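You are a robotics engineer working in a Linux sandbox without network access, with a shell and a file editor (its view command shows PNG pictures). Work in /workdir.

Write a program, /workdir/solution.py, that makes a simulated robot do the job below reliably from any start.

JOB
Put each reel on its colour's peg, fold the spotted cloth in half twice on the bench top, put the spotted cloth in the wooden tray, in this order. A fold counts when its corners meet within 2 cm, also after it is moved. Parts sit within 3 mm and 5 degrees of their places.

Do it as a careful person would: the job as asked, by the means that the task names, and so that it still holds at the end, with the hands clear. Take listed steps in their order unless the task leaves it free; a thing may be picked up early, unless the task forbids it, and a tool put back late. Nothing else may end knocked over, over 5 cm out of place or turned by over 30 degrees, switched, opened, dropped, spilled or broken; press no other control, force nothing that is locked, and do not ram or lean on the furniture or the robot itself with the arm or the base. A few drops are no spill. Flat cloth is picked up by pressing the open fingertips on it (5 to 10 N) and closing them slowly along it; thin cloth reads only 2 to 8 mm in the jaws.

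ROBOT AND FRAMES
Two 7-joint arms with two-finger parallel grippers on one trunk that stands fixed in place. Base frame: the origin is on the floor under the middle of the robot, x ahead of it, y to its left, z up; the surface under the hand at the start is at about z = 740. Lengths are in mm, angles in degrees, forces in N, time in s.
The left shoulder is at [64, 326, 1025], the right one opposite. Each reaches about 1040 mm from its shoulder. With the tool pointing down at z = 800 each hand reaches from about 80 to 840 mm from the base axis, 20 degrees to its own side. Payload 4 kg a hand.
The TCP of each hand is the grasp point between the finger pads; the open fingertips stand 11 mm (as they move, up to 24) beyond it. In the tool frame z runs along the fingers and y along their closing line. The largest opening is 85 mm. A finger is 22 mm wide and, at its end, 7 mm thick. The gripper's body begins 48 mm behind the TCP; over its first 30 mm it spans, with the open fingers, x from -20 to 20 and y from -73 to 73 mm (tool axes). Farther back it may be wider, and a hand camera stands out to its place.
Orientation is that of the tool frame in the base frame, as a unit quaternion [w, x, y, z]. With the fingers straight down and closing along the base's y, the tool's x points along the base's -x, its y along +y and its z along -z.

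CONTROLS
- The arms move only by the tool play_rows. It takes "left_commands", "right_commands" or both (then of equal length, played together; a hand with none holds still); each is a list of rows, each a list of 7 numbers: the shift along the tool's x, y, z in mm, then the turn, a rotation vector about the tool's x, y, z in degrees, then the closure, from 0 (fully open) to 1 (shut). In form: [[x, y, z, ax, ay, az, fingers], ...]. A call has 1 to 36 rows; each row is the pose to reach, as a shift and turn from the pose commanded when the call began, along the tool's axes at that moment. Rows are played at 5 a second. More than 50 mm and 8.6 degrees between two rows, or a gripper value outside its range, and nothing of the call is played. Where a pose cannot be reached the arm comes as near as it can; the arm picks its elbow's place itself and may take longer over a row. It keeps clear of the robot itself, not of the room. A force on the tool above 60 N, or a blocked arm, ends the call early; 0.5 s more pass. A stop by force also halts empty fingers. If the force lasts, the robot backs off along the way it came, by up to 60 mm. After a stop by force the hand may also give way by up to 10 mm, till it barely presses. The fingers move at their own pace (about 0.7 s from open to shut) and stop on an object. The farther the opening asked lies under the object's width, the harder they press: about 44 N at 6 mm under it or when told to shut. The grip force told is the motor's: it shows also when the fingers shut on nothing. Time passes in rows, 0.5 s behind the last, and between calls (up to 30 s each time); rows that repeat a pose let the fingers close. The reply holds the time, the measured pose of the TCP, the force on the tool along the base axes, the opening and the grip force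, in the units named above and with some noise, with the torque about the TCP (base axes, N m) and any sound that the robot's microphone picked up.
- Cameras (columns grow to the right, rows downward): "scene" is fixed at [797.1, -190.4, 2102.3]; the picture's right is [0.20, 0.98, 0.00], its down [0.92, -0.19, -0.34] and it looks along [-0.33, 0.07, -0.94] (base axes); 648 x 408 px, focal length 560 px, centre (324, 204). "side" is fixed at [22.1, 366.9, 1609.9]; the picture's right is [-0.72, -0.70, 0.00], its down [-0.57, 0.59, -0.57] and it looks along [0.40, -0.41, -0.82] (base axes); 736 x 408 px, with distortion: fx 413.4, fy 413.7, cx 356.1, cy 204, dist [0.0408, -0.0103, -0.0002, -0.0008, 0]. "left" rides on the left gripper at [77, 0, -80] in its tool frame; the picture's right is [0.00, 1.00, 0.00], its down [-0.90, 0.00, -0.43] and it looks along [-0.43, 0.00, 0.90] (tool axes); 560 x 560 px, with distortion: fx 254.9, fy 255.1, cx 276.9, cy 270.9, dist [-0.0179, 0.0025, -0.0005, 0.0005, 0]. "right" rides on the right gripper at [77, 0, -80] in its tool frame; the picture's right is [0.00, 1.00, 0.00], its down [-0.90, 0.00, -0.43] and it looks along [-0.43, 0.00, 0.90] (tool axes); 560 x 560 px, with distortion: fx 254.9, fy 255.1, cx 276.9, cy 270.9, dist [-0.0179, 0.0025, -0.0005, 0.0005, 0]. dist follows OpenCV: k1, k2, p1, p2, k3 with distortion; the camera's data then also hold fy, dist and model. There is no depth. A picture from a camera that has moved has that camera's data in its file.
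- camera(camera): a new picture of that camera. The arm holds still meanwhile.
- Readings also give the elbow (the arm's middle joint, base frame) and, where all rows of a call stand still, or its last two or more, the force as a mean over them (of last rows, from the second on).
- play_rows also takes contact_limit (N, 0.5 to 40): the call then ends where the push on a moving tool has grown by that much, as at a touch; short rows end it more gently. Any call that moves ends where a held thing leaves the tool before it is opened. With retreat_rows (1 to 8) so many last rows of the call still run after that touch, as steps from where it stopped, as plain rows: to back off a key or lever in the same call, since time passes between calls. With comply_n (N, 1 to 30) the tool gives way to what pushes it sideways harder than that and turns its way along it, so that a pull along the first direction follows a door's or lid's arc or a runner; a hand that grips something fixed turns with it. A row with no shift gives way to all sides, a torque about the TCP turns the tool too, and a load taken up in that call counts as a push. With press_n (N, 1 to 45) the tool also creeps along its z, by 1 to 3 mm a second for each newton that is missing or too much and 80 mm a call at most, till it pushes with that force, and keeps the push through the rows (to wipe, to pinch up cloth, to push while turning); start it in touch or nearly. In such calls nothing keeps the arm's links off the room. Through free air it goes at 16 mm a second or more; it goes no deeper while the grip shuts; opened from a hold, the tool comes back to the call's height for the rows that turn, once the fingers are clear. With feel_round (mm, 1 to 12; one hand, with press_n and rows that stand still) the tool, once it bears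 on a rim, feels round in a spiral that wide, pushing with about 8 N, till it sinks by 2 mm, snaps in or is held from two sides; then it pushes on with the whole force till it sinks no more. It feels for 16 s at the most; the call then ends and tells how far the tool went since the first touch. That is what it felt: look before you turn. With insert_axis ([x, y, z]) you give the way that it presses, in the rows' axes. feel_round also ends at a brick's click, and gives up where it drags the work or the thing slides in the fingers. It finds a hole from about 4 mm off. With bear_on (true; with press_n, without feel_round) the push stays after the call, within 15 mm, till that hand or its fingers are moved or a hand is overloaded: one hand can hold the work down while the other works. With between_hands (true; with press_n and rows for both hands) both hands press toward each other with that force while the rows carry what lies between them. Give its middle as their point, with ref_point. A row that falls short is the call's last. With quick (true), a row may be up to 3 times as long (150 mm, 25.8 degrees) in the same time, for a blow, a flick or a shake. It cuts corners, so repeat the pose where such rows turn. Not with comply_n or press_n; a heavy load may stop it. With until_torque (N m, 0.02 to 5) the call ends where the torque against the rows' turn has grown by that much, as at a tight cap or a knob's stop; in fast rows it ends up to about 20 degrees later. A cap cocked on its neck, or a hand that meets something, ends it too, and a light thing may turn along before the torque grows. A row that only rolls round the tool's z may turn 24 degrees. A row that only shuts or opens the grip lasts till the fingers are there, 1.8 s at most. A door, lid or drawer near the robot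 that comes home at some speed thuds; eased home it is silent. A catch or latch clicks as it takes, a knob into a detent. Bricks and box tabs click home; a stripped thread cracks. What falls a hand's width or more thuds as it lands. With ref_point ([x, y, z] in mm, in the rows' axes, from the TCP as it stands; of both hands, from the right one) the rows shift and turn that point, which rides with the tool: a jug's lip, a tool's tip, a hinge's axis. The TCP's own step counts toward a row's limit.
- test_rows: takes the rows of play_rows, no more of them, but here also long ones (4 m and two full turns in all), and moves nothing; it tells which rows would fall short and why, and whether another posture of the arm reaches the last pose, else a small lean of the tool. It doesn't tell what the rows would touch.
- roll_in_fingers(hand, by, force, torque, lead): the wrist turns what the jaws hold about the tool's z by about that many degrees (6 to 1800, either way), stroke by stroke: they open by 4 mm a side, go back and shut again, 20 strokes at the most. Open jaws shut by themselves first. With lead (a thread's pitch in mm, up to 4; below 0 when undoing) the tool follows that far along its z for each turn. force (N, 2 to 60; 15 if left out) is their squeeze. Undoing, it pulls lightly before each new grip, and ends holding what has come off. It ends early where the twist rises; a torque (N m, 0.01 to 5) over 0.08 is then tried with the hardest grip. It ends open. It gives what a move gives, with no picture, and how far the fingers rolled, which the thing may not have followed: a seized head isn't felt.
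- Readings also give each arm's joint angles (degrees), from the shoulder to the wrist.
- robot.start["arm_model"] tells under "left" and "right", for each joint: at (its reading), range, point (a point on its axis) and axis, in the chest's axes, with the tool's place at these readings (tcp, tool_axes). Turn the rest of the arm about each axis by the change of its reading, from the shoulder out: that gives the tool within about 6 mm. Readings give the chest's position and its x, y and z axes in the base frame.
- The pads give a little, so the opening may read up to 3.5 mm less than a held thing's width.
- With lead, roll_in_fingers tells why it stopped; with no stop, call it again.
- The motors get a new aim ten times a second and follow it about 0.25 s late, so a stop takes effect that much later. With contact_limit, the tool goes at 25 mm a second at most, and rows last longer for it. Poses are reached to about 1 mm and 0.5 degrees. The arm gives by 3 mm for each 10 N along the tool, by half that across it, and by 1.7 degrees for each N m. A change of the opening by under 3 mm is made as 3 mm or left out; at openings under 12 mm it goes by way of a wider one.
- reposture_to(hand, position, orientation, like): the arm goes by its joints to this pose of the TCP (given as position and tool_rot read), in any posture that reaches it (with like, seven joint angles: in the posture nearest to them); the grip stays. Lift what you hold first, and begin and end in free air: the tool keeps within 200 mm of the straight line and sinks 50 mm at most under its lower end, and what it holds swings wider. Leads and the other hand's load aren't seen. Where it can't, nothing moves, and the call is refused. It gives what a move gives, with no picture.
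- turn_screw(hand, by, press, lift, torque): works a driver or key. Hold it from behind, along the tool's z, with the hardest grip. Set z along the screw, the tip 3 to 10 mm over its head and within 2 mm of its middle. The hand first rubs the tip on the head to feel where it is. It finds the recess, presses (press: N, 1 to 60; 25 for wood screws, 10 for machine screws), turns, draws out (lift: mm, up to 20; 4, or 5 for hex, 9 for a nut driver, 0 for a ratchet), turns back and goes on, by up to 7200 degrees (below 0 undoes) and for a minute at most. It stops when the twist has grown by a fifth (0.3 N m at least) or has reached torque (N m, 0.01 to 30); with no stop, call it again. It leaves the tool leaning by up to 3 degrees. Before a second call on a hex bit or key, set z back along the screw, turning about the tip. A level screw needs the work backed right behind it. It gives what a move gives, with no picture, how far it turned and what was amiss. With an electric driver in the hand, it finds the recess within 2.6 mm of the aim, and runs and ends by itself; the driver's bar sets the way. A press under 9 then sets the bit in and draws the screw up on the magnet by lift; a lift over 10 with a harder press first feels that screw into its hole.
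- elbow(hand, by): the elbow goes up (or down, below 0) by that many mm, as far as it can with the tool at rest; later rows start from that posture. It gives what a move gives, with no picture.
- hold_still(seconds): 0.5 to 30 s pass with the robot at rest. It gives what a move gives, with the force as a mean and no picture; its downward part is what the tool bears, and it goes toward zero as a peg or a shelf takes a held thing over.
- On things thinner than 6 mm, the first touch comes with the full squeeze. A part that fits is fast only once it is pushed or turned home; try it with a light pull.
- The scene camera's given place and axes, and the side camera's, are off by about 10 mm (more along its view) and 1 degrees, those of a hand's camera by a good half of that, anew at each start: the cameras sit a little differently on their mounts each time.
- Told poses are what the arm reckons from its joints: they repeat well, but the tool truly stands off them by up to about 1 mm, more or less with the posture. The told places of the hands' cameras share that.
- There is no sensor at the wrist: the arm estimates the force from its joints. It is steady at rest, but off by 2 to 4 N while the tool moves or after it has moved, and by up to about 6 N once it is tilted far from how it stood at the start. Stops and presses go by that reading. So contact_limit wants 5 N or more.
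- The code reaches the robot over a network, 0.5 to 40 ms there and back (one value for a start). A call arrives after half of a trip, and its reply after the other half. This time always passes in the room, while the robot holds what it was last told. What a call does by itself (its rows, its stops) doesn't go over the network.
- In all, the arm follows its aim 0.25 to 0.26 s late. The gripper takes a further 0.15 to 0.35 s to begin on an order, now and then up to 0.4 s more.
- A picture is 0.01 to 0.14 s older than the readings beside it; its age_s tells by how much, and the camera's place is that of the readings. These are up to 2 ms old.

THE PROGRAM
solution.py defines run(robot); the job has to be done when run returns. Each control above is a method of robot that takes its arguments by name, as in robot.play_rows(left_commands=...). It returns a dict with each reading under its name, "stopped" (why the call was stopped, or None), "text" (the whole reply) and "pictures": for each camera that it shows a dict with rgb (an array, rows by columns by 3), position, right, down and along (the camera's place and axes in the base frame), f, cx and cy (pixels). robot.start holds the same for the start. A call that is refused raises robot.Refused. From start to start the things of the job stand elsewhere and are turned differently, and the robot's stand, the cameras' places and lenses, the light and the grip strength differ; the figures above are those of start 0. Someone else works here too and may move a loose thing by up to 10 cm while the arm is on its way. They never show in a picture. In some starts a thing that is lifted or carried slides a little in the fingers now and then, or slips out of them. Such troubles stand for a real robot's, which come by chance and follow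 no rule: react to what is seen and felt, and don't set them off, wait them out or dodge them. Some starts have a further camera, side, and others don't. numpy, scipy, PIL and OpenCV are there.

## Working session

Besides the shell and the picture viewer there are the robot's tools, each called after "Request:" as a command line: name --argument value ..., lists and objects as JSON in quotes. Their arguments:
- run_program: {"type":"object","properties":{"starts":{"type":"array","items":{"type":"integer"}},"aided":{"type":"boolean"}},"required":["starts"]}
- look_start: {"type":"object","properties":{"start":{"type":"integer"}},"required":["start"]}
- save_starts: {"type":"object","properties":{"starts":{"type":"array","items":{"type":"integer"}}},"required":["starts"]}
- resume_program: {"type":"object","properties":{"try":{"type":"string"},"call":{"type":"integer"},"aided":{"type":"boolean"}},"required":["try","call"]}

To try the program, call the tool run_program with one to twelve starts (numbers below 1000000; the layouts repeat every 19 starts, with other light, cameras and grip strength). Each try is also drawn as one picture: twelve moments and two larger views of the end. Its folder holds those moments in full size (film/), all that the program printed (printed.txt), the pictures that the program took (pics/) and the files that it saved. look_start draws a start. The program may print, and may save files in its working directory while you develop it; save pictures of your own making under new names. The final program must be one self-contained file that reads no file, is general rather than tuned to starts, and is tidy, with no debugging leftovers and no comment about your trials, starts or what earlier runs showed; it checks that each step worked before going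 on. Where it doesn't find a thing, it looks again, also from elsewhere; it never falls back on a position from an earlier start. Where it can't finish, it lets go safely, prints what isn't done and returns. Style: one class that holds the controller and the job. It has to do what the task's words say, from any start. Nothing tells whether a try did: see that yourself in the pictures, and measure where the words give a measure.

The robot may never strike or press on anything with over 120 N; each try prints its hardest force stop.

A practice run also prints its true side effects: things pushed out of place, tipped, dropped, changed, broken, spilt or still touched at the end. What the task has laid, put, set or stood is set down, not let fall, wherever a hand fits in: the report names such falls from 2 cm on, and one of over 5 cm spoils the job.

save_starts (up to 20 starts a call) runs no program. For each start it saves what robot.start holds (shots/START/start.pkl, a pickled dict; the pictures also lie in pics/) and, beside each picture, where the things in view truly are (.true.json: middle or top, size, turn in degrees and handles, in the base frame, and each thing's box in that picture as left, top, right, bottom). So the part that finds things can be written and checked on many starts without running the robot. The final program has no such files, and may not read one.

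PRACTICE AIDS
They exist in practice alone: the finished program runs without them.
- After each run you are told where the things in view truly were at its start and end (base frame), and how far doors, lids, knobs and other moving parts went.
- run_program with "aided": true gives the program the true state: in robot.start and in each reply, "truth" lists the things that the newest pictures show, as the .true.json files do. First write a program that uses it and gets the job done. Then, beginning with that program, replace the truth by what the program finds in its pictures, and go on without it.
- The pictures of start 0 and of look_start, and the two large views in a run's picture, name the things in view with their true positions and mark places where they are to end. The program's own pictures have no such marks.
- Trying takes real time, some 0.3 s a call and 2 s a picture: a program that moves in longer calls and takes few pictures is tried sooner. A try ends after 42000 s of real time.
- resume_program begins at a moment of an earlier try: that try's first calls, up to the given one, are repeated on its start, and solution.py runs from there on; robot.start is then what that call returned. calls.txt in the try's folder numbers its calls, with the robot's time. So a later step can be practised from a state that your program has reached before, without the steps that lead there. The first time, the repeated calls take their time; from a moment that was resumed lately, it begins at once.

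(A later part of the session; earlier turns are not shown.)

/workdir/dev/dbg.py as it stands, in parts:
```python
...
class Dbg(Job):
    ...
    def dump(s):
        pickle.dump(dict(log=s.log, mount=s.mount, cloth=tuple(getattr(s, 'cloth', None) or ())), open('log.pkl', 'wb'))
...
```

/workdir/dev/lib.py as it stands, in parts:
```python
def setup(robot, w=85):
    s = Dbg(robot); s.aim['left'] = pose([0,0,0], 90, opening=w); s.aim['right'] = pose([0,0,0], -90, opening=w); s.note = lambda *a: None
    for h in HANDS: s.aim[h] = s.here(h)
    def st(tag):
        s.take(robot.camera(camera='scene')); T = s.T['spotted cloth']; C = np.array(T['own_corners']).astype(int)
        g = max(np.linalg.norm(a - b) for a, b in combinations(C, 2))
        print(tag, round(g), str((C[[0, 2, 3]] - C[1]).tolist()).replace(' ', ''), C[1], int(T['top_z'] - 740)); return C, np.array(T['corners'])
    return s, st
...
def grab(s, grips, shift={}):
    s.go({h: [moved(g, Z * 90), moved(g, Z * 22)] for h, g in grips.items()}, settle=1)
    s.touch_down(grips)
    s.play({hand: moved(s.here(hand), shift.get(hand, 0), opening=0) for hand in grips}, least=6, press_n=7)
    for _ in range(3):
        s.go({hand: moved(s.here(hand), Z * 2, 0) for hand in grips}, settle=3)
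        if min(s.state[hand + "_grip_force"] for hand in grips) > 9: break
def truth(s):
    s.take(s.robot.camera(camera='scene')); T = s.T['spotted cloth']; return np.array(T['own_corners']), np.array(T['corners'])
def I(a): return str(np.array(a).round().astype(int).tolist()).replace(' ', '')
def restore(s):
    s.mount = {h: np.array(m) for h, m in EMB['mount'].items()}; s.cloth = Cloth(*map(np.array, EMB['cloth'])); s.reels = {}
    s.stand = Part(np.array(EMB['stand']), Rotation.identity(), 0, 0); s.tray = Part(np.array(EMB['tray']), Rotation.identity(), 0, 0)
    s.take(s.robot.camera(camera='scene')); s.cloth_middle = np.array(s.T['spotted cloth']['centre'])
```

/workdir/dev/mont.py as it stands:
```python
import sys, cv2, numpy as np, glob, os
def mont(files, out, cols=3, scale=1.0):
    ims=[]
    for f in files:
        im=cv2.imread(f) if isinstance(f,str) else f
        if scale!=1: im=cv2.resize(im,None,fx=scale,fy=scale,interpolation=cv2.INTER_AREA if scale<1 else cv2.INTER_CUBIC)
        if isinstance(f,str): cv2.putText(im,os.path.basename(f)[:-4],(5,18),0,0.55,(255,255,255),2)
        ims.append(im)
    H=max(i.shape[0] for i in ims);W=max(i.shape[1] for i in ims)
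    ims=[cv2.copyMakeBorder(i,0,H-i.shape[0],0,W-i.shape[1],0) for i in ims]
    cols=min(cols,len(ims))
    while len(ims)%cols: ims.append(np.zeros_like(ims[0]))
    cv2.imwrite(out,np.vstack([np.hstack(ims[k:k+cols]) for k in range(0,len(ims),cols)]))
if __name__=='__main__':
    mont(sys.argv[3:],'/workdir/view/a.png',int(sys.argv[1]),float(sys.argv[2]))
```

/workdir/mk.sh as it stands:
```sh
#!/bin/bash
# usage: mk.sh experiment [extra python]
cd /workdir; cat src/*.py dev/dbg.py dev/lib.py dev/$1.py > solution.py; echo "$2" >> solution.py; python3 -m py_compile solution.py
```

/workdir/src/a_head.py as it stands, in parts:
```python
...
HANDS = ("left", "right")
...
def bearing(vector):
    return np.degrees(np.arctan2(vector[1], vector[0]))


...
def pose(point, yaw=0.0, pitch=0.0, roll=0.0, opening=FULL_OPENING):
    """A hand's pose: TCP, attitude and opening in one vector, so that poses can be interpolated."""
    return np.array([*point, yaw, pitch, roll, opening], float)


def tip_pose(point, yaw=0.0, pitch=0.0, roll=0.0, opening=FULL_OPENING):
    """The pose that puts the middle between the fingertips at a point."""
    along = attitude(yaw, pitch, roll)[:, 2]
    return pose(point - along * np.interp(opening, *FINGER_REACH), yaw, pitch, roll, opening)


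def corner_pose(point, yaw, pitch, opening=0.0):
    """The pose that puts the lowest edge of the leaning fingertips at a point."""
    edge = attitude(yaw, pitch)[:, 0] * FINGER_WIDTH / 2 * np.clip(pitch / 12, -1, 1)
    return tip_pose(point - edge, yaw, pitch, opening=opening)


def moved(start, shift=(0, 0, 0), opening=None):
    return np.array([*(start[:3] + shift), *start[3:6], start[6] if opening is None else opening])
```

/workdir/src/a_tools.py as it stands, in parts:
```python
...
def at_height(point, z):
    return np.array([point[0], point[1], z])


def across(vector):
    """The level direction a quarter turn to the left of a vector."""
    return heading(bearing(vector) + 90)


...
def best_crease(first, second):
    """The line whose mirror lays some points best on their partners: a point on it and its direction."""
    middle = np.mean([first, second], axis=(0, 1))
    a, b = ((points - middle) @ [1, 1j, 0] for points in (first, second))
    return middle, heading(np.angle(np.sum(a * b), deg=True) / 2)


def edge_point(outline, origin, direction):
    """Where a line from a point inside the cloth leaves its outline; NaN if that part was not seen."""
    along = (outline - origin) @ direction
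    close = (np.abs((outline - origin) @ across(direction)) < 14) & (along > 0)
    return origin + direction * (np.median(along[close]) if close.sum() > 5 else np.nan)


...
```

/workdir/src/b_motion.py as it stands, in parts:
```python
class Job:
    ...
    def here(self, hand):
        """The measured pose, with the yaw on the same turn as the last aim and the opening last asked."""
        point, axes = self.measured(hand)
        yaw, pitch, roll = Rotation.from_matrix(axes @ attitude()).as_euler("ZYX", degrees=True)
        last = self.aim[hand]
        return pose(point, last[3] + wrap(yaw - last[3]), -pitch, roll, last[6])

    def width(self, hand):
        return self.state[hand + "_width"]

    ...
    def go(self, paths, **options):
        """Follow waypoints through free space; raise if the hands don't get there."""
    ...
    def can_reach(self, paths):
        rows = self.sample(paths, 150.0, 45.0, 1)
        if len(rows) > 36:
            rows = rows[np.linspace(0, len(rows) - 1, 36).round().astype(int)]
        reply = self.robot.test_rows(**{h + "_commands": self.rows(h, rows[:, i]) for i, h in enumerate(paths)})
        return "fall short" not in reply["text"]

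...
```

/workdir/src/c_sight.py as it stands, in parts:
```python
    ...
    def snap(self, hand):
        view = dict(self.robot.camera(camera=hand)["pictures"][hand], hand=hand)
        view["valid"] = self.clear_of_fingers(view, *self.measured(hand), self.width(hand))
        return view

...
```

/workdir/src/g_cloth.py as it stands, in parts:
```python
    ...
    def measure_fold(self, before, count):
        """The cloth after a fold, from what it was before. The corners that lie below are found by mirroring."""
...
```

```bash
cd /workdir && cat dev/lib.py dev/dbg.py dev/x_l.py dev/x_n.py dev/x_j.py dev/all.py dev/pk.py dev/off.py dev/emb.py; tail -8 runs/061_start3/calls.txt | cut -c1-200
```

```text
def setup(robot, w=85):
    s = Dbg(robot); s.aim['left'] = pose([0,0,0], 90, opening=w); s.aim['right'] = pose([0,0,0], -90, opening=w); s.note = lambda *a: None
    for h in HANDS: s.aim[h] = s.here(h)
    def st(tag):
        s.take(robot.camera(camera='scene')); T = s.T['spotted cloth']; C = np.array(T['own_corners']).astype(int)
        g = max(np.linalg.norm(a - b) for a, b in combinations(C, 2))
        print(tag, round(g), str((C[[0, 2, 3]] - C[1]).tolist()).replace(' ', ''), C[1], int(T['top_z'] - 740)); return C, np.array(T['corners'])
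    return s, st
def top(s, C, back=(60, -70)):
    s.go({'left': [moved(s.here('left'), Z * 60), pose([450, 200, 1000], 90)]})
    s.rise('right'); s.look_from('right', s.viewpoint('right', C[1] + [*back, 0], 190, -90))
def holder(s):
    def tip(h):
        p, R = s.measured(h); return p + R[:, 2] * 24 - R[:, 0] * 11
    ends = {h: at_height(tip(h), 740) for h in HANDS}
    middle, half = (ends["left"] + ends["right"]) / 2, np.linalg.norm(ends["left"] - ends["right"]) / 2
    def follow(way, spread=0, **options):
        s.go({"left": [corner_pose(point + (half + spread) * heading(yaw), yaw, -SECOND_TILT) for point, yaw in way],
              "right": [corner_pose(point - half * heading(yaw), yaw - 180, -12) for point, yaw in way]}, **options)
    return middle, half, bearing(ends["left"] - ends["right"]), follow
def grab(s, grips, shift={}):
    s.go({h: [moved(g, Z * 90), moved(g, Z * 22)] for h, g in grips.items()}, settle=1)
    s.touch_down(grips)
    s.play({hand: moved(s.here(hand), shift.get(hand, 0), opening=0) for hand in grips}, least=6, press_n=7)
    for _ in range(3):
        s.go({hand: moved(s.here(hand), Z * 2, 0) for hand in grips}, settle=3)
        if min(s.state[hand + "_grip_force"] for hand in grips) > 9: break
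def truth(s):
    s.take(s.robot.camera(camera='scene')); T = s.T['spotted cloth']; return np.array(T['own_corners']), np.array(T['corners'])
def I(a): return str(np.array(a).round().astype(int).tolist()).replace(' ', '')
def restore(s):
    s.mount = {h: np.array(m) for h, m in EMB['mount'].items()}; s.cloth = Cloth(*map(np.array, EMB['cloth'])); s.reels = {}
    s.stand = Part(np.array(EMB['stand']), Rotation.identity(), 0, 0); s.tray = Part(np.array(EMB['tray']), Rotation.identity(), 0, 0)
    s.take(s.robot.camera(camera='scene')); s.cloth_middle = np.array(s.T['spotted cloth']['centre'])
import pickle, time
np.set_printoptions(precision=1, suppress=True, linewidth=200)
class Dbg(Job):
    "logs pictures and compares with the truth"
    def __init__(s, robot):
        if 'arm_model' not in robot.start: robot.start['arm_model'] = {h: {'point': [0, [60, 330 * SIDE[h], 0]]} for h in HANDS}
        super().__init__(robot); s.T = {}; s.log = []; s.take(robot.start)
    def take(s, r):
        s.now = {t['name'].replace(' waxed thread reel', ''): t for t in r.get('truth') or []}; s.T.update(s.now)
    def snap(s, hand):
        r = s.robot.camera(camera=hand); s.take(r)
        view = dict(r["pictures"][hand], hand=hand); view["valid"] = s.clear_of_fingers(view, *s.measured(hand), s.width(hand))
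        s.log.append(dict({k: v for k, v in view.items() if k != 'valid'}, rgb=cv2.imencode('.png', view['rgb'])[1], truth=s.now, tcp=s.measured(hand), width=s.width(hand), clock=s.state['clock']))
        return view
    def dump(s):
        pickle.dump(dict(log=s.log, mount=s.mount, cloth=tuple(getattr(s, 'cloth', None) or ())), open('log.pkl', 'wb'))
    def err(s, c, part):
        if part is None: return 'NONE'
        if c not in s.T: return str(part.place)
        return f"{part.place - s.T[c]['centre']} {np.degrees(np.arccos(min(1,abs(part.turn.apply(Z)[2])))):.0f}/{s.T[c]['tilt']} {part.fit:.2f}"
P = dict(TL=57, TR=62, IN=3, T=35, W=40, RT=15, RIN=-3, OVER=35, PRESS=5)
def run(robot):
    s, st = setup(robot); restore(s); globals().update(P)
    try:
        strip = s.strip = s.measure_fold(s.cloth, 1); C, _ = truth(s)
        middle, left = best_crease(C[[0, 1]], C[[3, 2]]); left = left * np.sign(left[1]); ahead = -across(left); yaw = bearing(left)
        far = at_height(C[[2, 3]].mean(0), 740); middle = far - 90 * left
        a = edge_point(strip.outline, middle - TL * ahead, left) - IN * left; b = edge_point(strip.outline, middle - (TR - 12) * ahead, -left) + RIN * left
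        def L(p, yaw, w=0): return corner_pose(p, yaw, -T, w)
        def R(p, yaw, w=0): return corner_pose(p, yaw - 180, -RT, w)
        grips = {'left': L(a, yaw, W), 'right': R(b, yaw, W)}
        s.go({'right': moved(grips['right'], Z * 100)})
        grab(s, grips); st(f"pinched {s.width('left')} {s.width('right')}"); s.snap('left')
        corner = (far - a) @ np.array([ahead, left]).T - [W / 2, 0]; span = (b - a) @ np.array([ahead, left]).T
        def both(p, y, w=0): return {'left': L(p, y, w), 'right': R(p + span[0] * heading(y - 90) + span[1] * heading(y), y, w)}
        def follow(way, **k): s.go({h: [both(*p)[h] for p in way] for h in HANDS}, **k)
        S = 300 - TL - 20; start = np.array([610, -40, 740.])
        follow([(a + Z * 60 - X * 20, yaw), (a + Z * (S + 15) - X * 60, yaw), (start + Z * (S + 15), 90)], step=20, settle=3); st('hang'); s.snap('left')
        follow([(start - X * d + Z * z, 90) for d, z in ((15, S + 5), (120, S - 22), (190, S - 75), (250, S - 130))], step=25, settle=2); C, _ = st('drag'); print(I(C), I(s.here('left'))); s.snap('left')
        goal = at_height(C[[0, 1]].mean(0), 740) - corner[0] * X - corner[1] * Y; print(I(goal), corner)
        follow([(goal + X * d + Z * z, 90) for d, z in ((-80, 95), (-20, 75), (OVER, 50))], step=20, settle=2); C, _ = st('over'); s.snap('left')
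        follow([(goal + X * d + Z * z, 90) for d, z in ((OVER * .8, 42), (OVER * .45, 30), (OVER * .15, 16), (0, 8))], step=8, settle=2); C, _ = st('down'); s.snap('left')
        s.play({h: s.here(h) for h in HANDS}, least=5, press_n=PRESS)
        s.play({h: moved(s.here(h), -X * W / 2, W) for h in HANDS}, least=6, press_n=PRESS); st('open'); s.snap('left')
        s.go({h: moved(s.here(h), Z * 80) for h in HANDS}, step=12); C, _ = st('end'); s.snap('left'); top(s, C, (-70, -70))
    finally: s.dump()
def fold_left(self):
    _, cloth = self.top_layer(self.cloth, self.views_over(self.cloth_middle), CLOTH_Z)
    middle, ahead = best_crease(cloth.corners[[0, 3]], cloth.corners[[1, 2]])
    middle = at_height(middle - FIRST_BIAS * across(ahead), BENCH_Z)
    ends = [edge_point(cloth.outline, middle, way) - inset * way for way, inset in ((-ahead, 12), (ahead, 12))]
    grips = {hand: tip_pose(end, bearing(ahead), opening=FIRST_OPENING) for hand, end in zip(HANDS, ends)}
    grips = self.pinch(cloth.spots, grips, CLOTH_Z)
    near, far = (at_height(grips[hand], BENCH_Z) for hand in HANDS)
    middle, half, yaw = (near + far) / 2, np.linalg.norm(far - near) / 2, bearing(far - near)
    start = np.array([max(self.stand.place[0] - 25, 490), self.board_edge() - 360, BENCH_Z])
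    def follow(way, **options):
        self.go({hand: [self.leaning(hand, point - SIDE[hand] * half * heading(yaw), yaw) for point, yaw in way] for hand in HANDS}, **options)
    top = FIRST_LAY[1][0]
    follow([(middle + Z * z, yaw) for z in (40, top)], step=18)
    follow([(middle + (start - middle) * t + Z * (top + 12 * min(1, 3 * t)), yaw * (1 - t)) for t in np.linspace(0.2, 1, 5)], step=25, settle=3)
    follow([(start + Y * d + Z * np.interp(d, *FIRST_LAY), 0) for d in np.linspace(0, FIRST_LAY[0][-1], 22)], step=30)
    self.let_go(['right'], 16, Z * 32 + Y * 15)
    return start + Y * 320 - X * half
def run(robot):
    s, st = setup(robot); restore(s)
    try:
        A = fold_left(s); C, B = truth(s); print(I(A), I(C))
        s.go({'right': [pose([560, -250, 950], -60), pose([430, -330, 950], -150), tip_pose(A + [-70, -150, 110], -180 + 15, -45)]}, settle=2); s.snap('right')
        for h, dy in ((70, 10), (110, 35), (145, 70), (175, 120), (200, 150)):
            s.go({'left': tip_pose(A + [h * .15, -dy, h], 0, 0, 0, 0)}, step=15, settle=3); C, B = truth(s); print(h, I(C - A)); s.snap('right')
    finally: s.dump()
P = dict(B=3, RB=6, IN=5, T=-4, W=40, RW=40, RT=30, RIN=0, SPREAD=0, LROLL=0, RROLL=0, TI=20, TO=8, TY=0, TR=True)
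def gaps(s, turn=0):
    C = truth(s)[0]; g = max(np.linalg.norm(a - b) for a, b in combinations(C, 2))
    D = carried(C[[0, 2, 3]] - C[1], np.exp(-1j * np.radians(turn)), 0)[:, :2]
    return f"G{g:.0f} {I(D)} h{s.T['spotted cloth']['top_z'] - 740:.0f}"
def fold2(s):
    strip = s.strip = s.measure_fold(s.cloth, 1); C, _ = truth(s); print('F1', I((C[[0, 3]] - C[[1, 2]])[:, :2]), end=' ')
    middle, left = best_crease(C[[0, 1]], C[[3, 2]]); left = left * np.sign(left[1]); ahead = -across(left); yaw = bearing(left)
    middle = at_height(middle - 90 * left, 740)
    a = edge_point(strip.outline, middle + B * ahead, left) - IN * left; b = edge_point(strip.outline, middle + RB * ahead, -left) + RIN * left
    def L(p, yaw, w=0, r=0): return tip_pose(p + heading(yaw) * 11, yaw, -T, r, w)
    def R(p, yaw, w=0, r=0):
        q = tip_pose(p - attitude(yaw - 180, -RT, r)[:, 0] * -11, yaw - 180, -RT, r, w); return q
    grips = {'left': L(a, yaw, W), 'right': R(b, yaw, RW)}
    s.go({'right': moved(grips['right'], Z * 100)})
    grab(s, grips); print('w', s.width('left'), s.width('right'), end=' '); s.snap('left')
    middle, half = (a + b) / 2, np.linalg.norm(a - b) / 2 + SPREAD
    def follow(way, **k): s.go({'left': [L(p + half * heading(y), y, 0, LROLL * t) for p, y, t in way], 'right': [R(p - half * heading(y), y, 0, RROLL * t) for p, y, t in way]}, **k)
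    x = max(np.clip(s.tray.place[0] - 80, 330, max(385, s.tray.place[0] - 110)), s.stand.place[0] - 160)
    start = np.array([x + SECOND_LAY[0][-1], s.board_edge() - 40 - half, BENCH_Z]); topz = SECOND_LAY[1][0]
    follow([(middle + Z * topz, bearing(a - b), 0)], step=15, settle=3); print('hang', gaps(s, bearing(a - b) - 90), end=' '); s.snap('left')
    follow([(start + Z * (topz + 3), 90, 0)], step=25, settle=3)
    follow([(start - X * d + Z * np.interp(d, *SECOND_LAY), 90, np.clip((d - 200) / 100, 0, 1)) for d in np.linspace(15, SECOND_LAY[0][-1], 20)], step=30)
    s.let_go(HANDS, 22, Z * 37 - X * 25); print('\nF2', gaps(s), end=' ')
    s.cloth_middle = start - X * (SECOND_LAY[0][-1] - 65)
def transfer(s):
    packet = s.measure_fold(s.strip, 2)
    crease, along = s.crease; along = along * np.sign(along[1]); back = -across(along)
    sides = [edge_point(packet.outline, crease + 40 * back, way) for way in (along, -along)]
    point = at_height(crease + along * ((np.mean(sides, axis=0) - crease) @ along + TY), BENCH_Z)
    yaw = bearing(along) - 180
    grab(s, {'right': tip_pose(point + back * (TI - TO) / 2, yaw, opening=TI + TO)}, {'right': back * (TI + TO) / 2}); print('w', s.width('right'), end=' '); s.snap('right')
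    point = at_height(s.here('right'), BENCH_Z)
    goal_yaw = bearing(s.tray.turn.apply(X)); back = heading(goal_yaw + 90)
    goal = at_height(s.tray.place, BENCH_Z) - (75 - TI) * back + TY * heading(goal_yaw + 180)
    middle, entry = point + 60 * heading(yaw + 90), goal + 290 * back
    turns = [(middle + (entry - middle) * t, yaw + (goal_yaw - yaw) * t) for t in np.linspace(0, 1, 5)]
    s.go({'right': [tip_pose(place - 60 * heading(y + 90) + Z * 30, y, opening=0) for place, y in turns]}, step=15, turn=5); print('mid', gaps(s, goal_yaw + 90), end=' ')
    s.go({'right': [tip_pose(goal + d * back + Z * z, goal_yaw, opening=0) for d, z in ((215, 55), (95, 55), (0, 12))]}, step=15, turn=5)
    s.let_go(['right'], 24, Z * 35 - 12 * back); print('\nTR', gaps(s, goal_yaw + 90), I(np.array(s.T['spotted cloth']['centre']) - s.tray.place))
    s.views_over(s.tray.place, 230, (-90,))
def run(robot):
    s = Dbg(robot); s.reels = {}; s.note = lambda *a: None; globals().update(P)
    key = round(float(np.dot(robot.start['pictures']['scene']['position'], [1, 3, 7])), 1)
    v = VARIANTS[KEYS.get(key, 0) % len(VARIANTS)]; print(str(v).replace("'", '').replace(' ', ''), end=' '); globals().update(v)
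    try:
        s.study_cloth(); s.locate_stand(); s.seat_stand(); s.park('left'); s.locate_tray()
        s.fold_once(); fold2(s)
        if TR: transfer(s)
    except Job.Trouble as e: print('TROUBLE', e)
    finally: s.dump()
import sys; sys.path.insert(0,'/workdir/dev')
from off import *
from mont import mont
ims=[v['rgb'][60:460,80:480,::-1].copy() for n,s,L in logs(sys.argv[1]) for v in L]
if len(sys.argv)>2: ims=[ims[i] for i in eval(sys.argv[2])]
mont(ims,'/workdir/view/a.png',4,1)
import sys; sys.path.insert(0,'/workdir/dev')
from off import *
from mont import mont
def over(s,v,half=115,sc=2.0):
    C=np.array(v['truth']['spotted cloth']['own_corners']); m=np.array(v['truth']['spotted cloth']['centre'])
    P,rgb,valid=s.plan(v,m,half,m[2]); im=cv2.resize(((rgb-30)*1.45).clip(0,255).astype(np.uint8)[:,:,::-1],None,fx=sc,fy=sc,interpolation=cv2.INTER_CUBIC)
    px=lambda p:tuple(((p[1::-1]-P[0,0,1::-1]+.5)*sc).astype(int).tolist())
    for k,p in enumerate(C): cv2.putText(im,str(k),px(p),0,0.4,(255,0,0),1); cv2.circle(im,px(p),1,(255,0,0),-1)
    return im
ims=[]
for n,s,L in logs(sys.argv[1]):
    ims+=[over(s,L[i]) for i in (eval(sys.argv[2]) if len(sys.argv)>2 else range(len(L))) if -len(L)<=i<len(L)]
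mont(ims,'/workdir/view/a.png',4,1)
import sys,glob,time; sys.path.insert(0,'/workdir/dev')
from ds import *
exec(''.join(open(f).read() for f in sorted(glob.glob('/workdir/src/*.py'))))
np.set_printoptions(precision=1, suppress=True, linewidth=170)
def job():
    s=Job.__new__(Job); s.mount={h:np.zeros(6) for h in HANDS}; return s
def view_of(r):
    v=dict(r['pic']); h=v['hand']; w,x,y,z=r['state'][h+'_tool_rot']
    v['tcp']=np.array(r['state'][h+'_position']); v['tool']=Rotation.from_quat([x,y,z,w]).as_matrix()
    v['valid']=job().clear_of_fingers(v,v['tcp'],v['tool'],r['state'][h+'_width']); return v
def logs(pat):
    for d in sorted(glob.glob('/workdir/runs/'+pat),key=lambda d:(d.split('/')[-1][:3],int(d.split('start')[1]))):
        try: L=pickle.load(open(d+'/log.pkl','rb'))
        except FileNotFoundError: continue
        s=job(); s.mount=L['mount']
        if L['cloth']: s.cloth=Cloth(*L['cloth']); s.cloth_middle=s.cloth.corners.mean(0)
        for v in L['log']:
            v['rgb']=cv2.imdecode(v['rgb'],1); v['valid']=s.clear_of_fingers(v,*v['tcp'],v['width'])
        yield int(d.split('start')[1]),s,L['log']
def draw(s,v,P,im=None,col=(255,0,0),r=1):
    im=v['rgb'][:,:,::-1].copy() if im is None else im
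    for p in s.project(v,np.atleast_2d(P)): cv2.circle(im,tuple(p.round().astype(int).tolist()),r,col,-1)
    return im
import sys,pickle,base64,numpy as np
L=pickle.load(open(f'/workdir/runs/{sys.argv[1]}/log.pkl','rb')); T={}
for v in L['log']: T.update(v['truth'])
c=[np.array(a) for a in L['cloth']]; c[1]=c[1][::2]
print('EMB =',dict(mount={h:np.round(m,3).tolist() for h,m in L['mount'].items()},cloth=[np.round(a,1).tolist() for a in c],stand=T['reel stand']['centre'],tray=T['wooden tray']['centre'],yaw=T['wooden tray'].get('yaw',T['wooden tray'].get('turn'))))
59 99.5 s play_rows
60 102.7 s play_rows
61 107.8 s play_rows
62 109.2 s play_rows
63 110.5 s play_rows
64 111.5 s play_rows
65 111.5 s camera
66 117.9 s play_rows
```

```bash
cd /workdir && cat src/c_sight.py src/e_survey.py
```

```text
    # ------------------------------------------------------------------ cameras

    def snap(self, hand):
        view = dict(self.robot.camera(camera=hand)["pictures"][hand], hand=hand)
        view["valid"] = self.clear_of_fingers(view, *self.measured(hand), self.width(hand))
        return view

    def clear_of_fingers(self, view, tcp, axes, opening):
        hidden = np.zeros(view["rgb"].shape[:2], np.uint8)
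        inner, tip = opening / 2 - 7, np.interp(opening, *FINGER_REACH) + 5
        edges = ((inner, tip), (inner + 22, tip), (95, -45), (inner - 2, -25))
        for side in (-1, 1):
            finger = np.array([[x, side * y, z] for x in (-17, 17) for y, z in edges])
            pixels = self.project(view, tcp + finger @ axes.T).round().astype(np.int32)
            cv2.fillConvexPoly(hidden, cv2.convexHull(pixels), 1)
        hidden[np.flatnonzero(hidden.any(1))[0] + 130:] = 1
        hidden[[0, 1]] = hidden[:, [0, 1, -2, -1]] = 1
        return hidden == 0

    def look_from(self, hand, target):
        self.go({hand: target}, settle=2)
        return self.snap(hand)

    def lens(self, view):
        """The camera's place and axes, with the error of its mount taken out."""
        shift, turn = np.split(self.mount[view["hand"]], 2)
        axes = np.array([view["right"], view["down"], view["along"]])
        return view["position"] + shift @ axes, Rotation.from_rotvec(turn, degrees=True).as_matrix() @ axes

    def project(self, view, points):
        place, axes = self.lens(view)
        seen = (points - place) @ axes.T
        x, y = (np.clip(seen[..., i] / np.maximum(seen[..., 2], 1e-3), -2, 2) for i in range(2))
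        k1, k2, p1, p2, _ = view["dist"]
        r2 = x * x + y * y
        bend = 1 + k1 * r2 + k2 * r2 * r2
        return np.stack([view["cx"] + view["f"] * (x * bend + 2 * p1 * x * y + p2 * (r2 + 2 * x * x)),
                         view["cy"] + view["fy"] * (y * bend + 2 * p2 * x * y + p1 * (r2 + 2 * y * y))], axis=-1)

    def rays(self, view, pixels):
        matrix = np.array([[view["f"], 0, view["cx"]], [0, view["fy"], view["cy"]], [0, 0, 1]])
        ideal = cv2.undistortPoints(np.array(pixels, float).reshape(-1, 1, 2), matrix, np.array(view["dist"]))[:, 0]
        return unit(np.c_[ideal, np.ones(len(ideal))] @ self.lens(view)[1])

    def on_level(self, view, pixels, z):
        place, rays = self.lens(view)[0], self.rays(view, pixels)
        return place + rays * ((z - place[2]) / rays[:, 2:])

    def colours_at(self, view, points):
        """The colours seen at a grid of points, and which of them are in view and clear of the fingers."""
        u, v = np.moveaxis(self.project(view, points).astype(np.float32), -1, 0)
        rgb = cv2.remap(view["rgb"].astype(np.float32), u, v, cv2.INTER_LINEAR, borderMode=cv2.BORDER_REPLICATE)
        return rgb, cv2.remap(view["valid"].astype(np.uint8), u, v, cv2.INTER_NEAREST) > 0

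    def plan(self, view, middle, half, z):
        """The view as seen from straight above, a pixel a millimetre: its points, colours and valid pixels."""
        x, y = np.mgrid[-half:half, -half:half]
        points = np.stack([x + middle[0], y + middle[1], np.full(x.shape, z)], axis=-1)
        return points, *self.colours_at(view, points)

    def calibrate(self, views):
        """Find how the hand cameras sit on their mounts, from the cloth's spots seen from several sides."""
        known = max((v["spots"] for v in views), key=len)
        tracks = []
        for view in views:
            match = match_spots(known, view["spots"], least=25)
            if match:
                places = np.c_[view["spots"][match[3], :2], np.full(len(match[3]), CLOTH_Z)]
                tracks.append((view, match[2], self.project(view, places)))
        if min(sum(view["hand"] == hand for view, _, _ in tracks) for hand in HANDS) < 3:
            return False
        spot = np.concatenate([track[1] for track in tracks])

        def scatter(mounts):
            self.mount = dict(zip(HANDS, np.split(mounts, 2)))
            places = np.concatenate([self.on_level(view, pixels, CLOTH_Z)[:, :2] for view, _, pixels in tracks])
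            means = np.stack([np.bincount(spot, c)[spot] for c in places.T], axis=1) / np.bincount(spot)[spot, None]
            return np.r_[(places - means).ravel(), mounts * np.tile([0.05] * 3 + [0.5] * 3, 2)]

        mounts = least_squares(scatter, np.zeros(12)).x
        mounts = least_squares(scatter, mounts, loss="cauchy", f_scale=0.3).x
        self.dbg = np.median(np.abs(scatter(mounts)))
        return np.median(np.abs(scatter(mounts))) < 0.6

    # ------------------------------------------------------------------ seeing the cloth

    def find_spots(self, view, middle, half, z=CLOTH_Z):
        """The cloth's spots as x, y and radius; the radius of a brown one is negative."""
        points, rgb, valid = self.plan(view, middle, half, z)
        if valid.sum() < 1000:
            return np.zeros((0, 3))
        tint = blueness(rgb)
        light = rgb.sum(2)
        ground = valid & (light > np.percentile(light[valid], 50))
        tint -= np.percentile(tint[ground], 75)
        spots = []
        for sign, limit in ((-1, 0.3), (1, 0.35)):
            labels, _ = ndimage.label((sign * tint > limit) | ~valid)
            for index, box in enumerate(ndimage.find_objects(labels), 1):
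                blob = labels[box] == index
                if 30 < blob.sum() < 1100 and valid[box][blob].all():
                    places = points[box][blob][:, :2]
                    short, long = np.sqrt(np.linalg.eigvalsh(np.cov(places.T)))
                    if long < 2.2 * short and 4 * np.pi * short * long < 1.15 * blob.sum():
                        spots.append([*places.mean(0), sign * np.sqrt(blob.sum() / np.pi)])
        if len(spots) < 4:
            return np.zeros((0, 3))
        spots = np.array(spots)
        tree = cKDTree(spots[:, :2])
        _, groups = connected_components(tree.sparse_distance_matrix(tree, 48.0))
        return spots[groups == np.bincount(groups).argmax()]

    def outline(self, view, spots, z=CLOTH_Z):
        """The points of the cloth's outline around some of its spots, as far as it is in view."""
        points, rgb, valid = self.plan(view, spots[:, :2].mean(0), 320, z)
        tint = blueness(rgb)
        hull = cv2.convexHull((spots[:, 1::-1] - points[0, 0, 1::-1]).round().astype(np.int32))
        core = cv2.fillConvexPoly(np.zeros(tint.shape, np.uint8), hull, 1) > 0
        away = ndimage.distance_transform_edt(~core)
        tint -= np.percentile(tint[core & valid], 65)
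        plain = ndimage.binary_erosion(valid & (tint > -0.24) & (tint < 0.16), iterations=4)
        cloth = local_level(tint, plain & (away < 6), 25)
        wood = local_level(tint, plain & (away > 40) & (away < 70), 35)
        mask = (tint > (cloth + np.minimum(wood, cloth - 0.05)) / 2) & (tint < 0.3) & (away < 45) | core
        mask = ndimage.binary_opening(ndimage.binary_fill_holes(mask | ~valid & (away < 45)), iterations=2)
        contours, _ = cv2.findContours(mask.astype(np.uint8), cv2.RETR_EXTERNAL, cv2.CHAIN_APPROX_NONE)
        columns, rows = max(contours, key=cv2.contourArea)[:, 0].T
        clear = ndimage.binary_erosion(valid & (away < 45), iterations=4)[rows, columns]
        return points[rows[clear], columns[clear]]

    def corner_of(self, outline, near, directions):
        """Where the two edges meet that leave a corner in about these directions; None if they aren't seen."""
        inward = unit(directions.sum(0))
        outline = outline[np.linalg.norm(outline - near, axis=1) < 70]
        if len(outline) < 40:
            return None
        tip = outline[np.argmin(outline @ inward)]
        distance = np.linalg.norm(outline - tip, axis=1)
        side = np.argmax((outline - tip) @ directions.T, axis=1)
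        edges = [outline[(distance > 4) & (distance < 28) & (side == k)] for k in range(2)]
        if min(map(len, edges)) < 15:
            return None
        origins, lines = map(np.array, zip(*map(fitted_line, edges)))
        if np.abs(np.sum(lines * directions, axis=1)).min() < 0.85:
            return None
        return meeting_point(origins, lines)[0] - 0.7 * inward

    def corner_from(self, views, outlines, near, directions):
        """A corner of the cloth in space, where the views' lines of sight to it meet; NaN if they don't."""
        found = [(self.lens(view)[0], self.corner_of(outline, near, directions)) for view, outline in zip(views, outlines)]
        found = np.array([pair for pair in found if pair[1] is not None])
        while len(found) >= 3:
            corner, misses = meeting_point(found[:, 0], unit(found[:, 1] - found[:, 0]))
            if misses.max() < 2.5:
                return corner
            found = np.delete(found, misses.argmax(), axis=0)
        return np.full(3, np.nan)

    def learn_cloth(self, views):
        """The flat cloth's spots, outline and corners (near left, near right, far right, far left); or None."""
        for view in views:
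            view["spots"] = self.find_spots(view, self.cloth_middle, 300)
        views = [view for view in views if len(view["spots"]) > 25]
        spots = max((view["spots"] for view in views), key=len)
        outlines = [self.outline(view, view["spots"]) for view in views]
        ahead = heading(wrap(cv2.minAreaRect(spots[:, :2].astype(np.float32))[2], 90))
        corners = []
        for a, b in ((-1, 1), (-1, -1), (1, -1), (1, 1)):
            sides = np.array([a * ahead, b * across(ahead)])
            near = at_height(spots[np.argmax(spots[:, :2] @ sides.sum(0)[:2])], CLOTH_Z) + 12 * sides.sum(0)
            corners.append(at_height(self.corner_from(views, outlines, near, -sides), CLOTH_Z))
        corners = whole_corners(np.array(corners))
        return None if corners is None else Cloth(spots, np.concatenate(outlines), corners)

    # ------------------------------------------------------------------ getting to know the bench

    def park(self, hand):
        """Take a hand up and out to its own side."""
        side = SIDE[hand]
        start = self.here(hand)
        up = pose(at_height(start, max(start[2], BENCH_Z + 200)), *start[3:6])
        aside = pose([400, self.cloth_middle[1] + side * 420, BENCH_Z + 250], side * 90)
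        self.go({hand: [self.within_reach(hand, up), self.within_reach(hand, aside)]})

    def find_cloth(self):
        """Set both arms up over the bench and look for the cloth's middle."""
        for hand in HANDS:
            self.reposture(hand, self.viewpoint(hand, (420, 330 * SIDE[hand]), 420, 60 * SIDE[hand]))
        for hand, point in (("right", (480, -230)), ("right", (480, -480)), ("left", (480, 100)), ("left", (480, 400))):
            view = self.look_from(hand, self.viewpoint(hand, point, 430, 60 * SIDE[hand]))
            spots = self.find_spots(view, point, 420)
            if len(spots) > 25:
                return at_height((spots.min(0) + spots.max(0)) / 2, CLOTH_Z)
        raise self.Trouble("the spotted cloth is nowhere to be seen")

    def study_cloth(self):
        """Look at the flat cloth from all sides with both hands: this calibrates the cameras and measures it."""
        for attempt in range(3):
            self.cloth_middle = self.find_cloth()
            views = []
            for hand in ("right", "left"):
                for yaw, pitch, height, x, y in CLOTH_VIEWS:
                    point = self.cloth_middle + [x, y * SIDE[hand], 0]
                    target = self.viewpoint(hand, point, height + 15 * attempt, yaw * SIDE[hand], pitch)
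                    views.append(self.look_from(hand, target))
                    views[-1]["spots"] = self.find_spots(views[-1], self.cloth_middle, 330)
                if hand == "right":
                    self.park(hand)
            self.cloth = self.calibrate(views) and self.learn_cloth(views)
            if self.cloth:
                self.cloth_middle = self.cloth.corners.mean(0)
                return
        raise self.Trouble("the cloth could not be measured")
```

```bash
cd /workdir && cat > dev/x_o.py <<'EOF'
P = dict(W=40, EDGE=3, IN=14, RIN=14, T=4, RT=4, GX=0, GY=0, H=95, PRESS=0)
def run(robot):
    s, st = setup(robot); restore(s); globals().update(P)
    try:
        strip = s.strip = s.measure_fold(s.cloth, 1); C, _ = truth(s); print(I(C))
        middle, left = best_crease(C[[0, 1]], C[[3, 2]]); left = left * np.sign(left[1]); ahead = -across(left); yaw = bearing(left)
        far = at_height(C[[2, 3]].mean(0), 740)
        a = far - IN * left - (EDGE + W / 2) * ahead
        b = edge_point(strip.outline, far - 90 * left - 25 * ahead, -left) + RIN * left
        b = edge_point(strip.outline, b, ahead) - (EDGE + W / 2) * ahead
        def L(p, yaw, w=0): return corner_pose(p, yaw + 180, T, w)
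        def R(p, yaw, w=0): return corner_pose(p, yaw - 360, RT, w)
        grips = {'left': L(a, yaw, W), 'right': R(b, yaw, W)}; print(I(a), I(b))
        s.go({'left': moved(grips['left'], Z * 150 + Y * 150), 'right': moved(grips['right'], Z * 150 - Y * 100)})
        print(s.can_reach({h: [moved(g, Z * 100), g] for h, g in grips.items()}))
        grab(s, grips, {h: -ahead * W / 2 for h in HANDS}); C, _ = truth(s); print('w', s.width('left'), s.width('right'), I(C)); s.snap('left'); s.snap('right')
        a, b = a - ahead * W / 2, b - ahead * W / 2
        goal = at_height(C[[0, 1]].mean(0), 740) - IN * left + GX * ahead + GY * left
        def follow(way, **k): s.go({'left': [L(p, yaw) for p in way], 'right': [R(p + b - a, yaw) for p in way]}, **k)
        arc = lambda t: a + (goal - a) * (1 - np.cos(np.pi * t)) / 2 + Z * (H * np.sin(np.pi * t) + 8 * t)
        for ts in ((.1, .2, .3, .4, .5), (.6, .7, .8), (.9, 1)):
            follow([arc(t) for t in ts], step=15, settle=2); C, _ = truth(s); print(I(C), I(arc(ts[-1]))); s.snap('left')
        s.go({h: moved(s.aim[h], opening=20) for h in HANDS}, settle=1)
        s.go({h: moved(s.aim[h], Z * 35 - ahead * 20) for h in HANDS}, step=10); C, _ = st('end'); s.snap('left')
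        s.go({'left': moved(s.aim['left'], Z * 120 + Y * 200), 'right': moved(s.aim['right'], Z * 60 - Y * 30)}); s.snap('right')
    finally: s.dump()
EOF
./mk.sh x_o "$(cat dev/emb3.py)"
```

```text
(no output)
```

Request:
resume_program --try "039_start3" --call 68 --aided true

```text
start 3: the program crashed; ended at 159 s after 27 calls; force stops 0; side effects: cover cloth is still touched; picture: runs/062_start3/film.png
truly, at the start (base frame, mm): red waxed thread reel middle [385.0, 145.0, 769.0], turned -90.0 degrees; yellow waxed thread reel middle [543.0, 57.0, 760.0], turned -76.0 degrees; blue waxed thread reel middle [217.0, 138.0, 754.0], turned -93.0 degrees; green waxed thread reel middle [313.0, 200.0, 760.0], turned -44.0 degrees; black waxed thread reel middle [444.0, 145.0, 769.0], turned -90.0 degrees; spotted cloth middle [462.0, -204.0, 741.0], its own corners [[321.0, -5.0, 741.0], [295.0, -366.0, 741.0], [594.0, -396.0, 741.0], [620.0, -35.0, 742.0]], 100% lying open; bench top top [585.0, -255.0, 740.0], turned -90.0 degrees; sewing tray top [384.0, -513.0, 745.0], turned -85.0 degrees; reel stand middle [385.0, 60.0, 771.0], turned -90.0 degrees; reel board middle [385.0, 100.0, 747.0], turned -90.0 degrees; wooden tray middle [384.0, -513.0, 752.0], turned -85.0 degrees
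truly, at the end (base frame, mm): red waxed thread reel middle [385.0, 145.0, 769.0], turned -90.0 degrees; yellow waxed thread reel middle [543.0, 57.0, 760.0], turned -76.0 degrees; blue waxed thread reel middle [217.0, 138.0, 754.0], turned -93.0 degrees; green waxed thread reel middle [313.0, 200.0, 760.0], turned -44.0 degrees; black waxed thread reel middle [444.0, 145.0, 769.0], turned -90.0 degrees; spotted cloth middle [321.0, -252.0, 748.0], its own corners [[258.0, -158.0, 742.0], [268.0, -164.0, 741.0], [373.0, -243.0, 755.0], [269.0, -163.0, 765.0]], 23% lying open; bench top top [585.0, -255.0, 740.0], turned -90.0 degrees; sewing tray top [384.0, -513.0, 745.0], turned -85.0 degrees; wooden tray middle [384.0, -513.0, 752.0], turned -85.0 degrees; reel stand middle [385.0, 60.0, 771.0], turned -90.0 degrees; reel board middle [385.0, 100.0, 747.0], turned -90.0 degrees
[[259,-163,743],[265,-169,741],[566,-167,741],[559,-167,744]]
[539,-181,740] [547,-322,740]
True
w 3.0 4.8 [[262,-158,743],[268,-164,741],[557,-176,741],[520,-170,746]]
[[260,-158,742],[268,-164,741],[464,-266,743],[392,-167,842]] [392,-178,839]
[[258,-158,742],[268,-164,741],[386,-258,756],[290,-164,804]] [289,-176,802]
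Traceback (most recent call last):
  File "solution.py", line 1246, in run
    follow([arc(t) for t in ts], step=15, settle=2); C, _ = truth(s); print(I(C), I(arc(ts[-1]))); s.snap('left')
    ~~~~~~^^^^^^^^^^^^^^^^^^^^^^^^^^^^^^^^^^^^^^^^^
  File "solution.py", line 1243, in follow
    def follow(way, **k): s.go({'left': [L(p, yaw) for p in way], 'right': [R(p + b - a, yaw) for p in way]}, **k)
                          ~~~~^^^^^^^^^^^^^^^^^^^^^^^^^^^^^^^^^^^^^^^^^^^^^^^^^^^^^^^^^^^^^^^^^^^^^^^^^^^^^^^^^^^^
  File "solution.py", line 363, in go
    raise self.Trouble(f"a move ended early ({stop})")
<run_path>.Job.Trouble: a move ended early (out of reach)
```

```bash
cd /workdir && cat > dev/x_n2.py <<'EOF'
def run(robot):
    s, st = setup(robot); restore(s); s.aim['left'][6] = 0; s.aim['left'][3] = 0
    try:
        A = at_height(s.here('left'), 740); C, B = truth(s); print(I(A), I(C))
        s.go({'right': [pose([560, -250, 950], -60), pose([420, -380, 900], -75, -30), pose([360, -330, 830], -80, -60)]}, settle=2)
        for dx, dy, h in ((10, 10, 70), (17, 35, 110), (22, 70, 145), (26, 120, 175), (40, 150, 195), (90, 150, 205), (140, 150, 215)):
            s.go({'left': tip_pose(A + [dx, -dy, h], 0, 0, 0, 0)}, step=15, settle=3); C, B = truth(s); print(dx, -dy, h, I(C - A)); s.snap('right')
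    finally: s.dump()
EOF
./mk.sh x_n2 "$(cat dev/emb3.py)"
```

```text
(no output)
```

Request:
resume_program --try "061_start3" --call 64 --aided true

```text
start 3: the program ran to its end; ended at 130 s after 24 calls; force stops 0; side effects: cover cloth is still touched; picture: runs/063_start3/film.png
truly, at the start (base frame, mm): red waxed thread reel middle [385.0, 145.0, 769.0], turned -90.0 degrees; yellow waxed thread reel middle [543.0, 57.0, 760.0], turned -76.0 degrees; blue waxed thread reel middle [217.0, 138.0, 754.0], turned -93.0 degrees; green waxed thread reel middle [313.0, 200.0, 760.0], turned -44.0 degrees; black waxed thread reel middle [444.0, 145.0, 769.0], turned -90.0 degrees; spotted cloth middle [462.0, -204.0, 741.0], its own corners [[321.0, -5.0, 741.0], [295.0, -366.0, 741.0], [594.0, -396.0, 741.0], [620.0, -35.0, 742.0]], 100% lying open; bench top top [585.0, -255.0, 740.0], turned -90.0 degrees; sewing tray top [384.0, -513.0, 745.0], turned -85.0 degrees; reel stand middle [385.0, 60.0, 771.0], turned -90.0 degrees; reel board middle [385.0, 100.0, 747.0], turned -90.0 degrees; wooden tray middle [384.0, -513.0, 752.0], turned -85.0 degrees
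truly, at the end (base frame, mm): red waxed thread reel middle [385.0, 145.0, 769.0], turned -90.0 degrees; yellow waxed thread reel middle [543.0, 57.0, 760.0], turned -76.0 degrees; blue waxed thread reel middle [217.0, 138.0, 754.0], turned -93.0 degrees; green waxed thread reel middle [313.0, 200.0, 760.0], turned -44.0 degrees; black waxed thread reel middle [444.0, 145.0, 769.0], turned -90.0 degrees; spotted cloth middle [505.0, -153.0, 817.0], its own corners [[471.0, -153.0, 786.0], [470.0, -174.0, 791.0], [583.0, -139.0, 742.0], [575.0, -141.0, 741.0]], 15% lying open; bench top top [585.0, -255.0, 740.0], turned -90.0 degrees; sewing tray top [384.0, -513.0, 745.0], turned -85.0 degrees; wooden tray middle [384.0, -513.0, 752.0], turned -85.0 degrees; reel stand middle [385.0, 60.0, 771.0], turned -90.0 degrees; reel board middle [385.0, 100.0, 747.0], turned -90.0 degrees
[350,-25,740] [[327,-190,741],[335,-190,743],[635,-190,742],[628,-186,741]]
10 -10 70 [[-32,-146,1],[-24,-146,3],[276,-166,2],[268,-162,1]]
17 -35 110 [[-37,-139,1],[-29,-140,6],[270,-159,2],[263,-155,1]]
22 -70 145 [[-37,-114,1],[-26,-121,2],[261,-143,2],[253,-140,1]]
26 -120 175 [[4,-103,6],[6,-123,10],[245,-125,2],[237,-125,1]]
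40 -150 195 [[15,-124,28],[19,-143,32],[233,-114,2],[225,-117,1]]
90 -150 205 [[67,-122,38],[65,-142,42],[233,-114,2],[225,-117,1]]
140 -150 215 [[120,-129,46],[119,-149,51],[233,-114,2],[225,-116,1]]
```

```bash
cd /workdir && python3 dev/all.py '063*'
```

```text
(no output)
```

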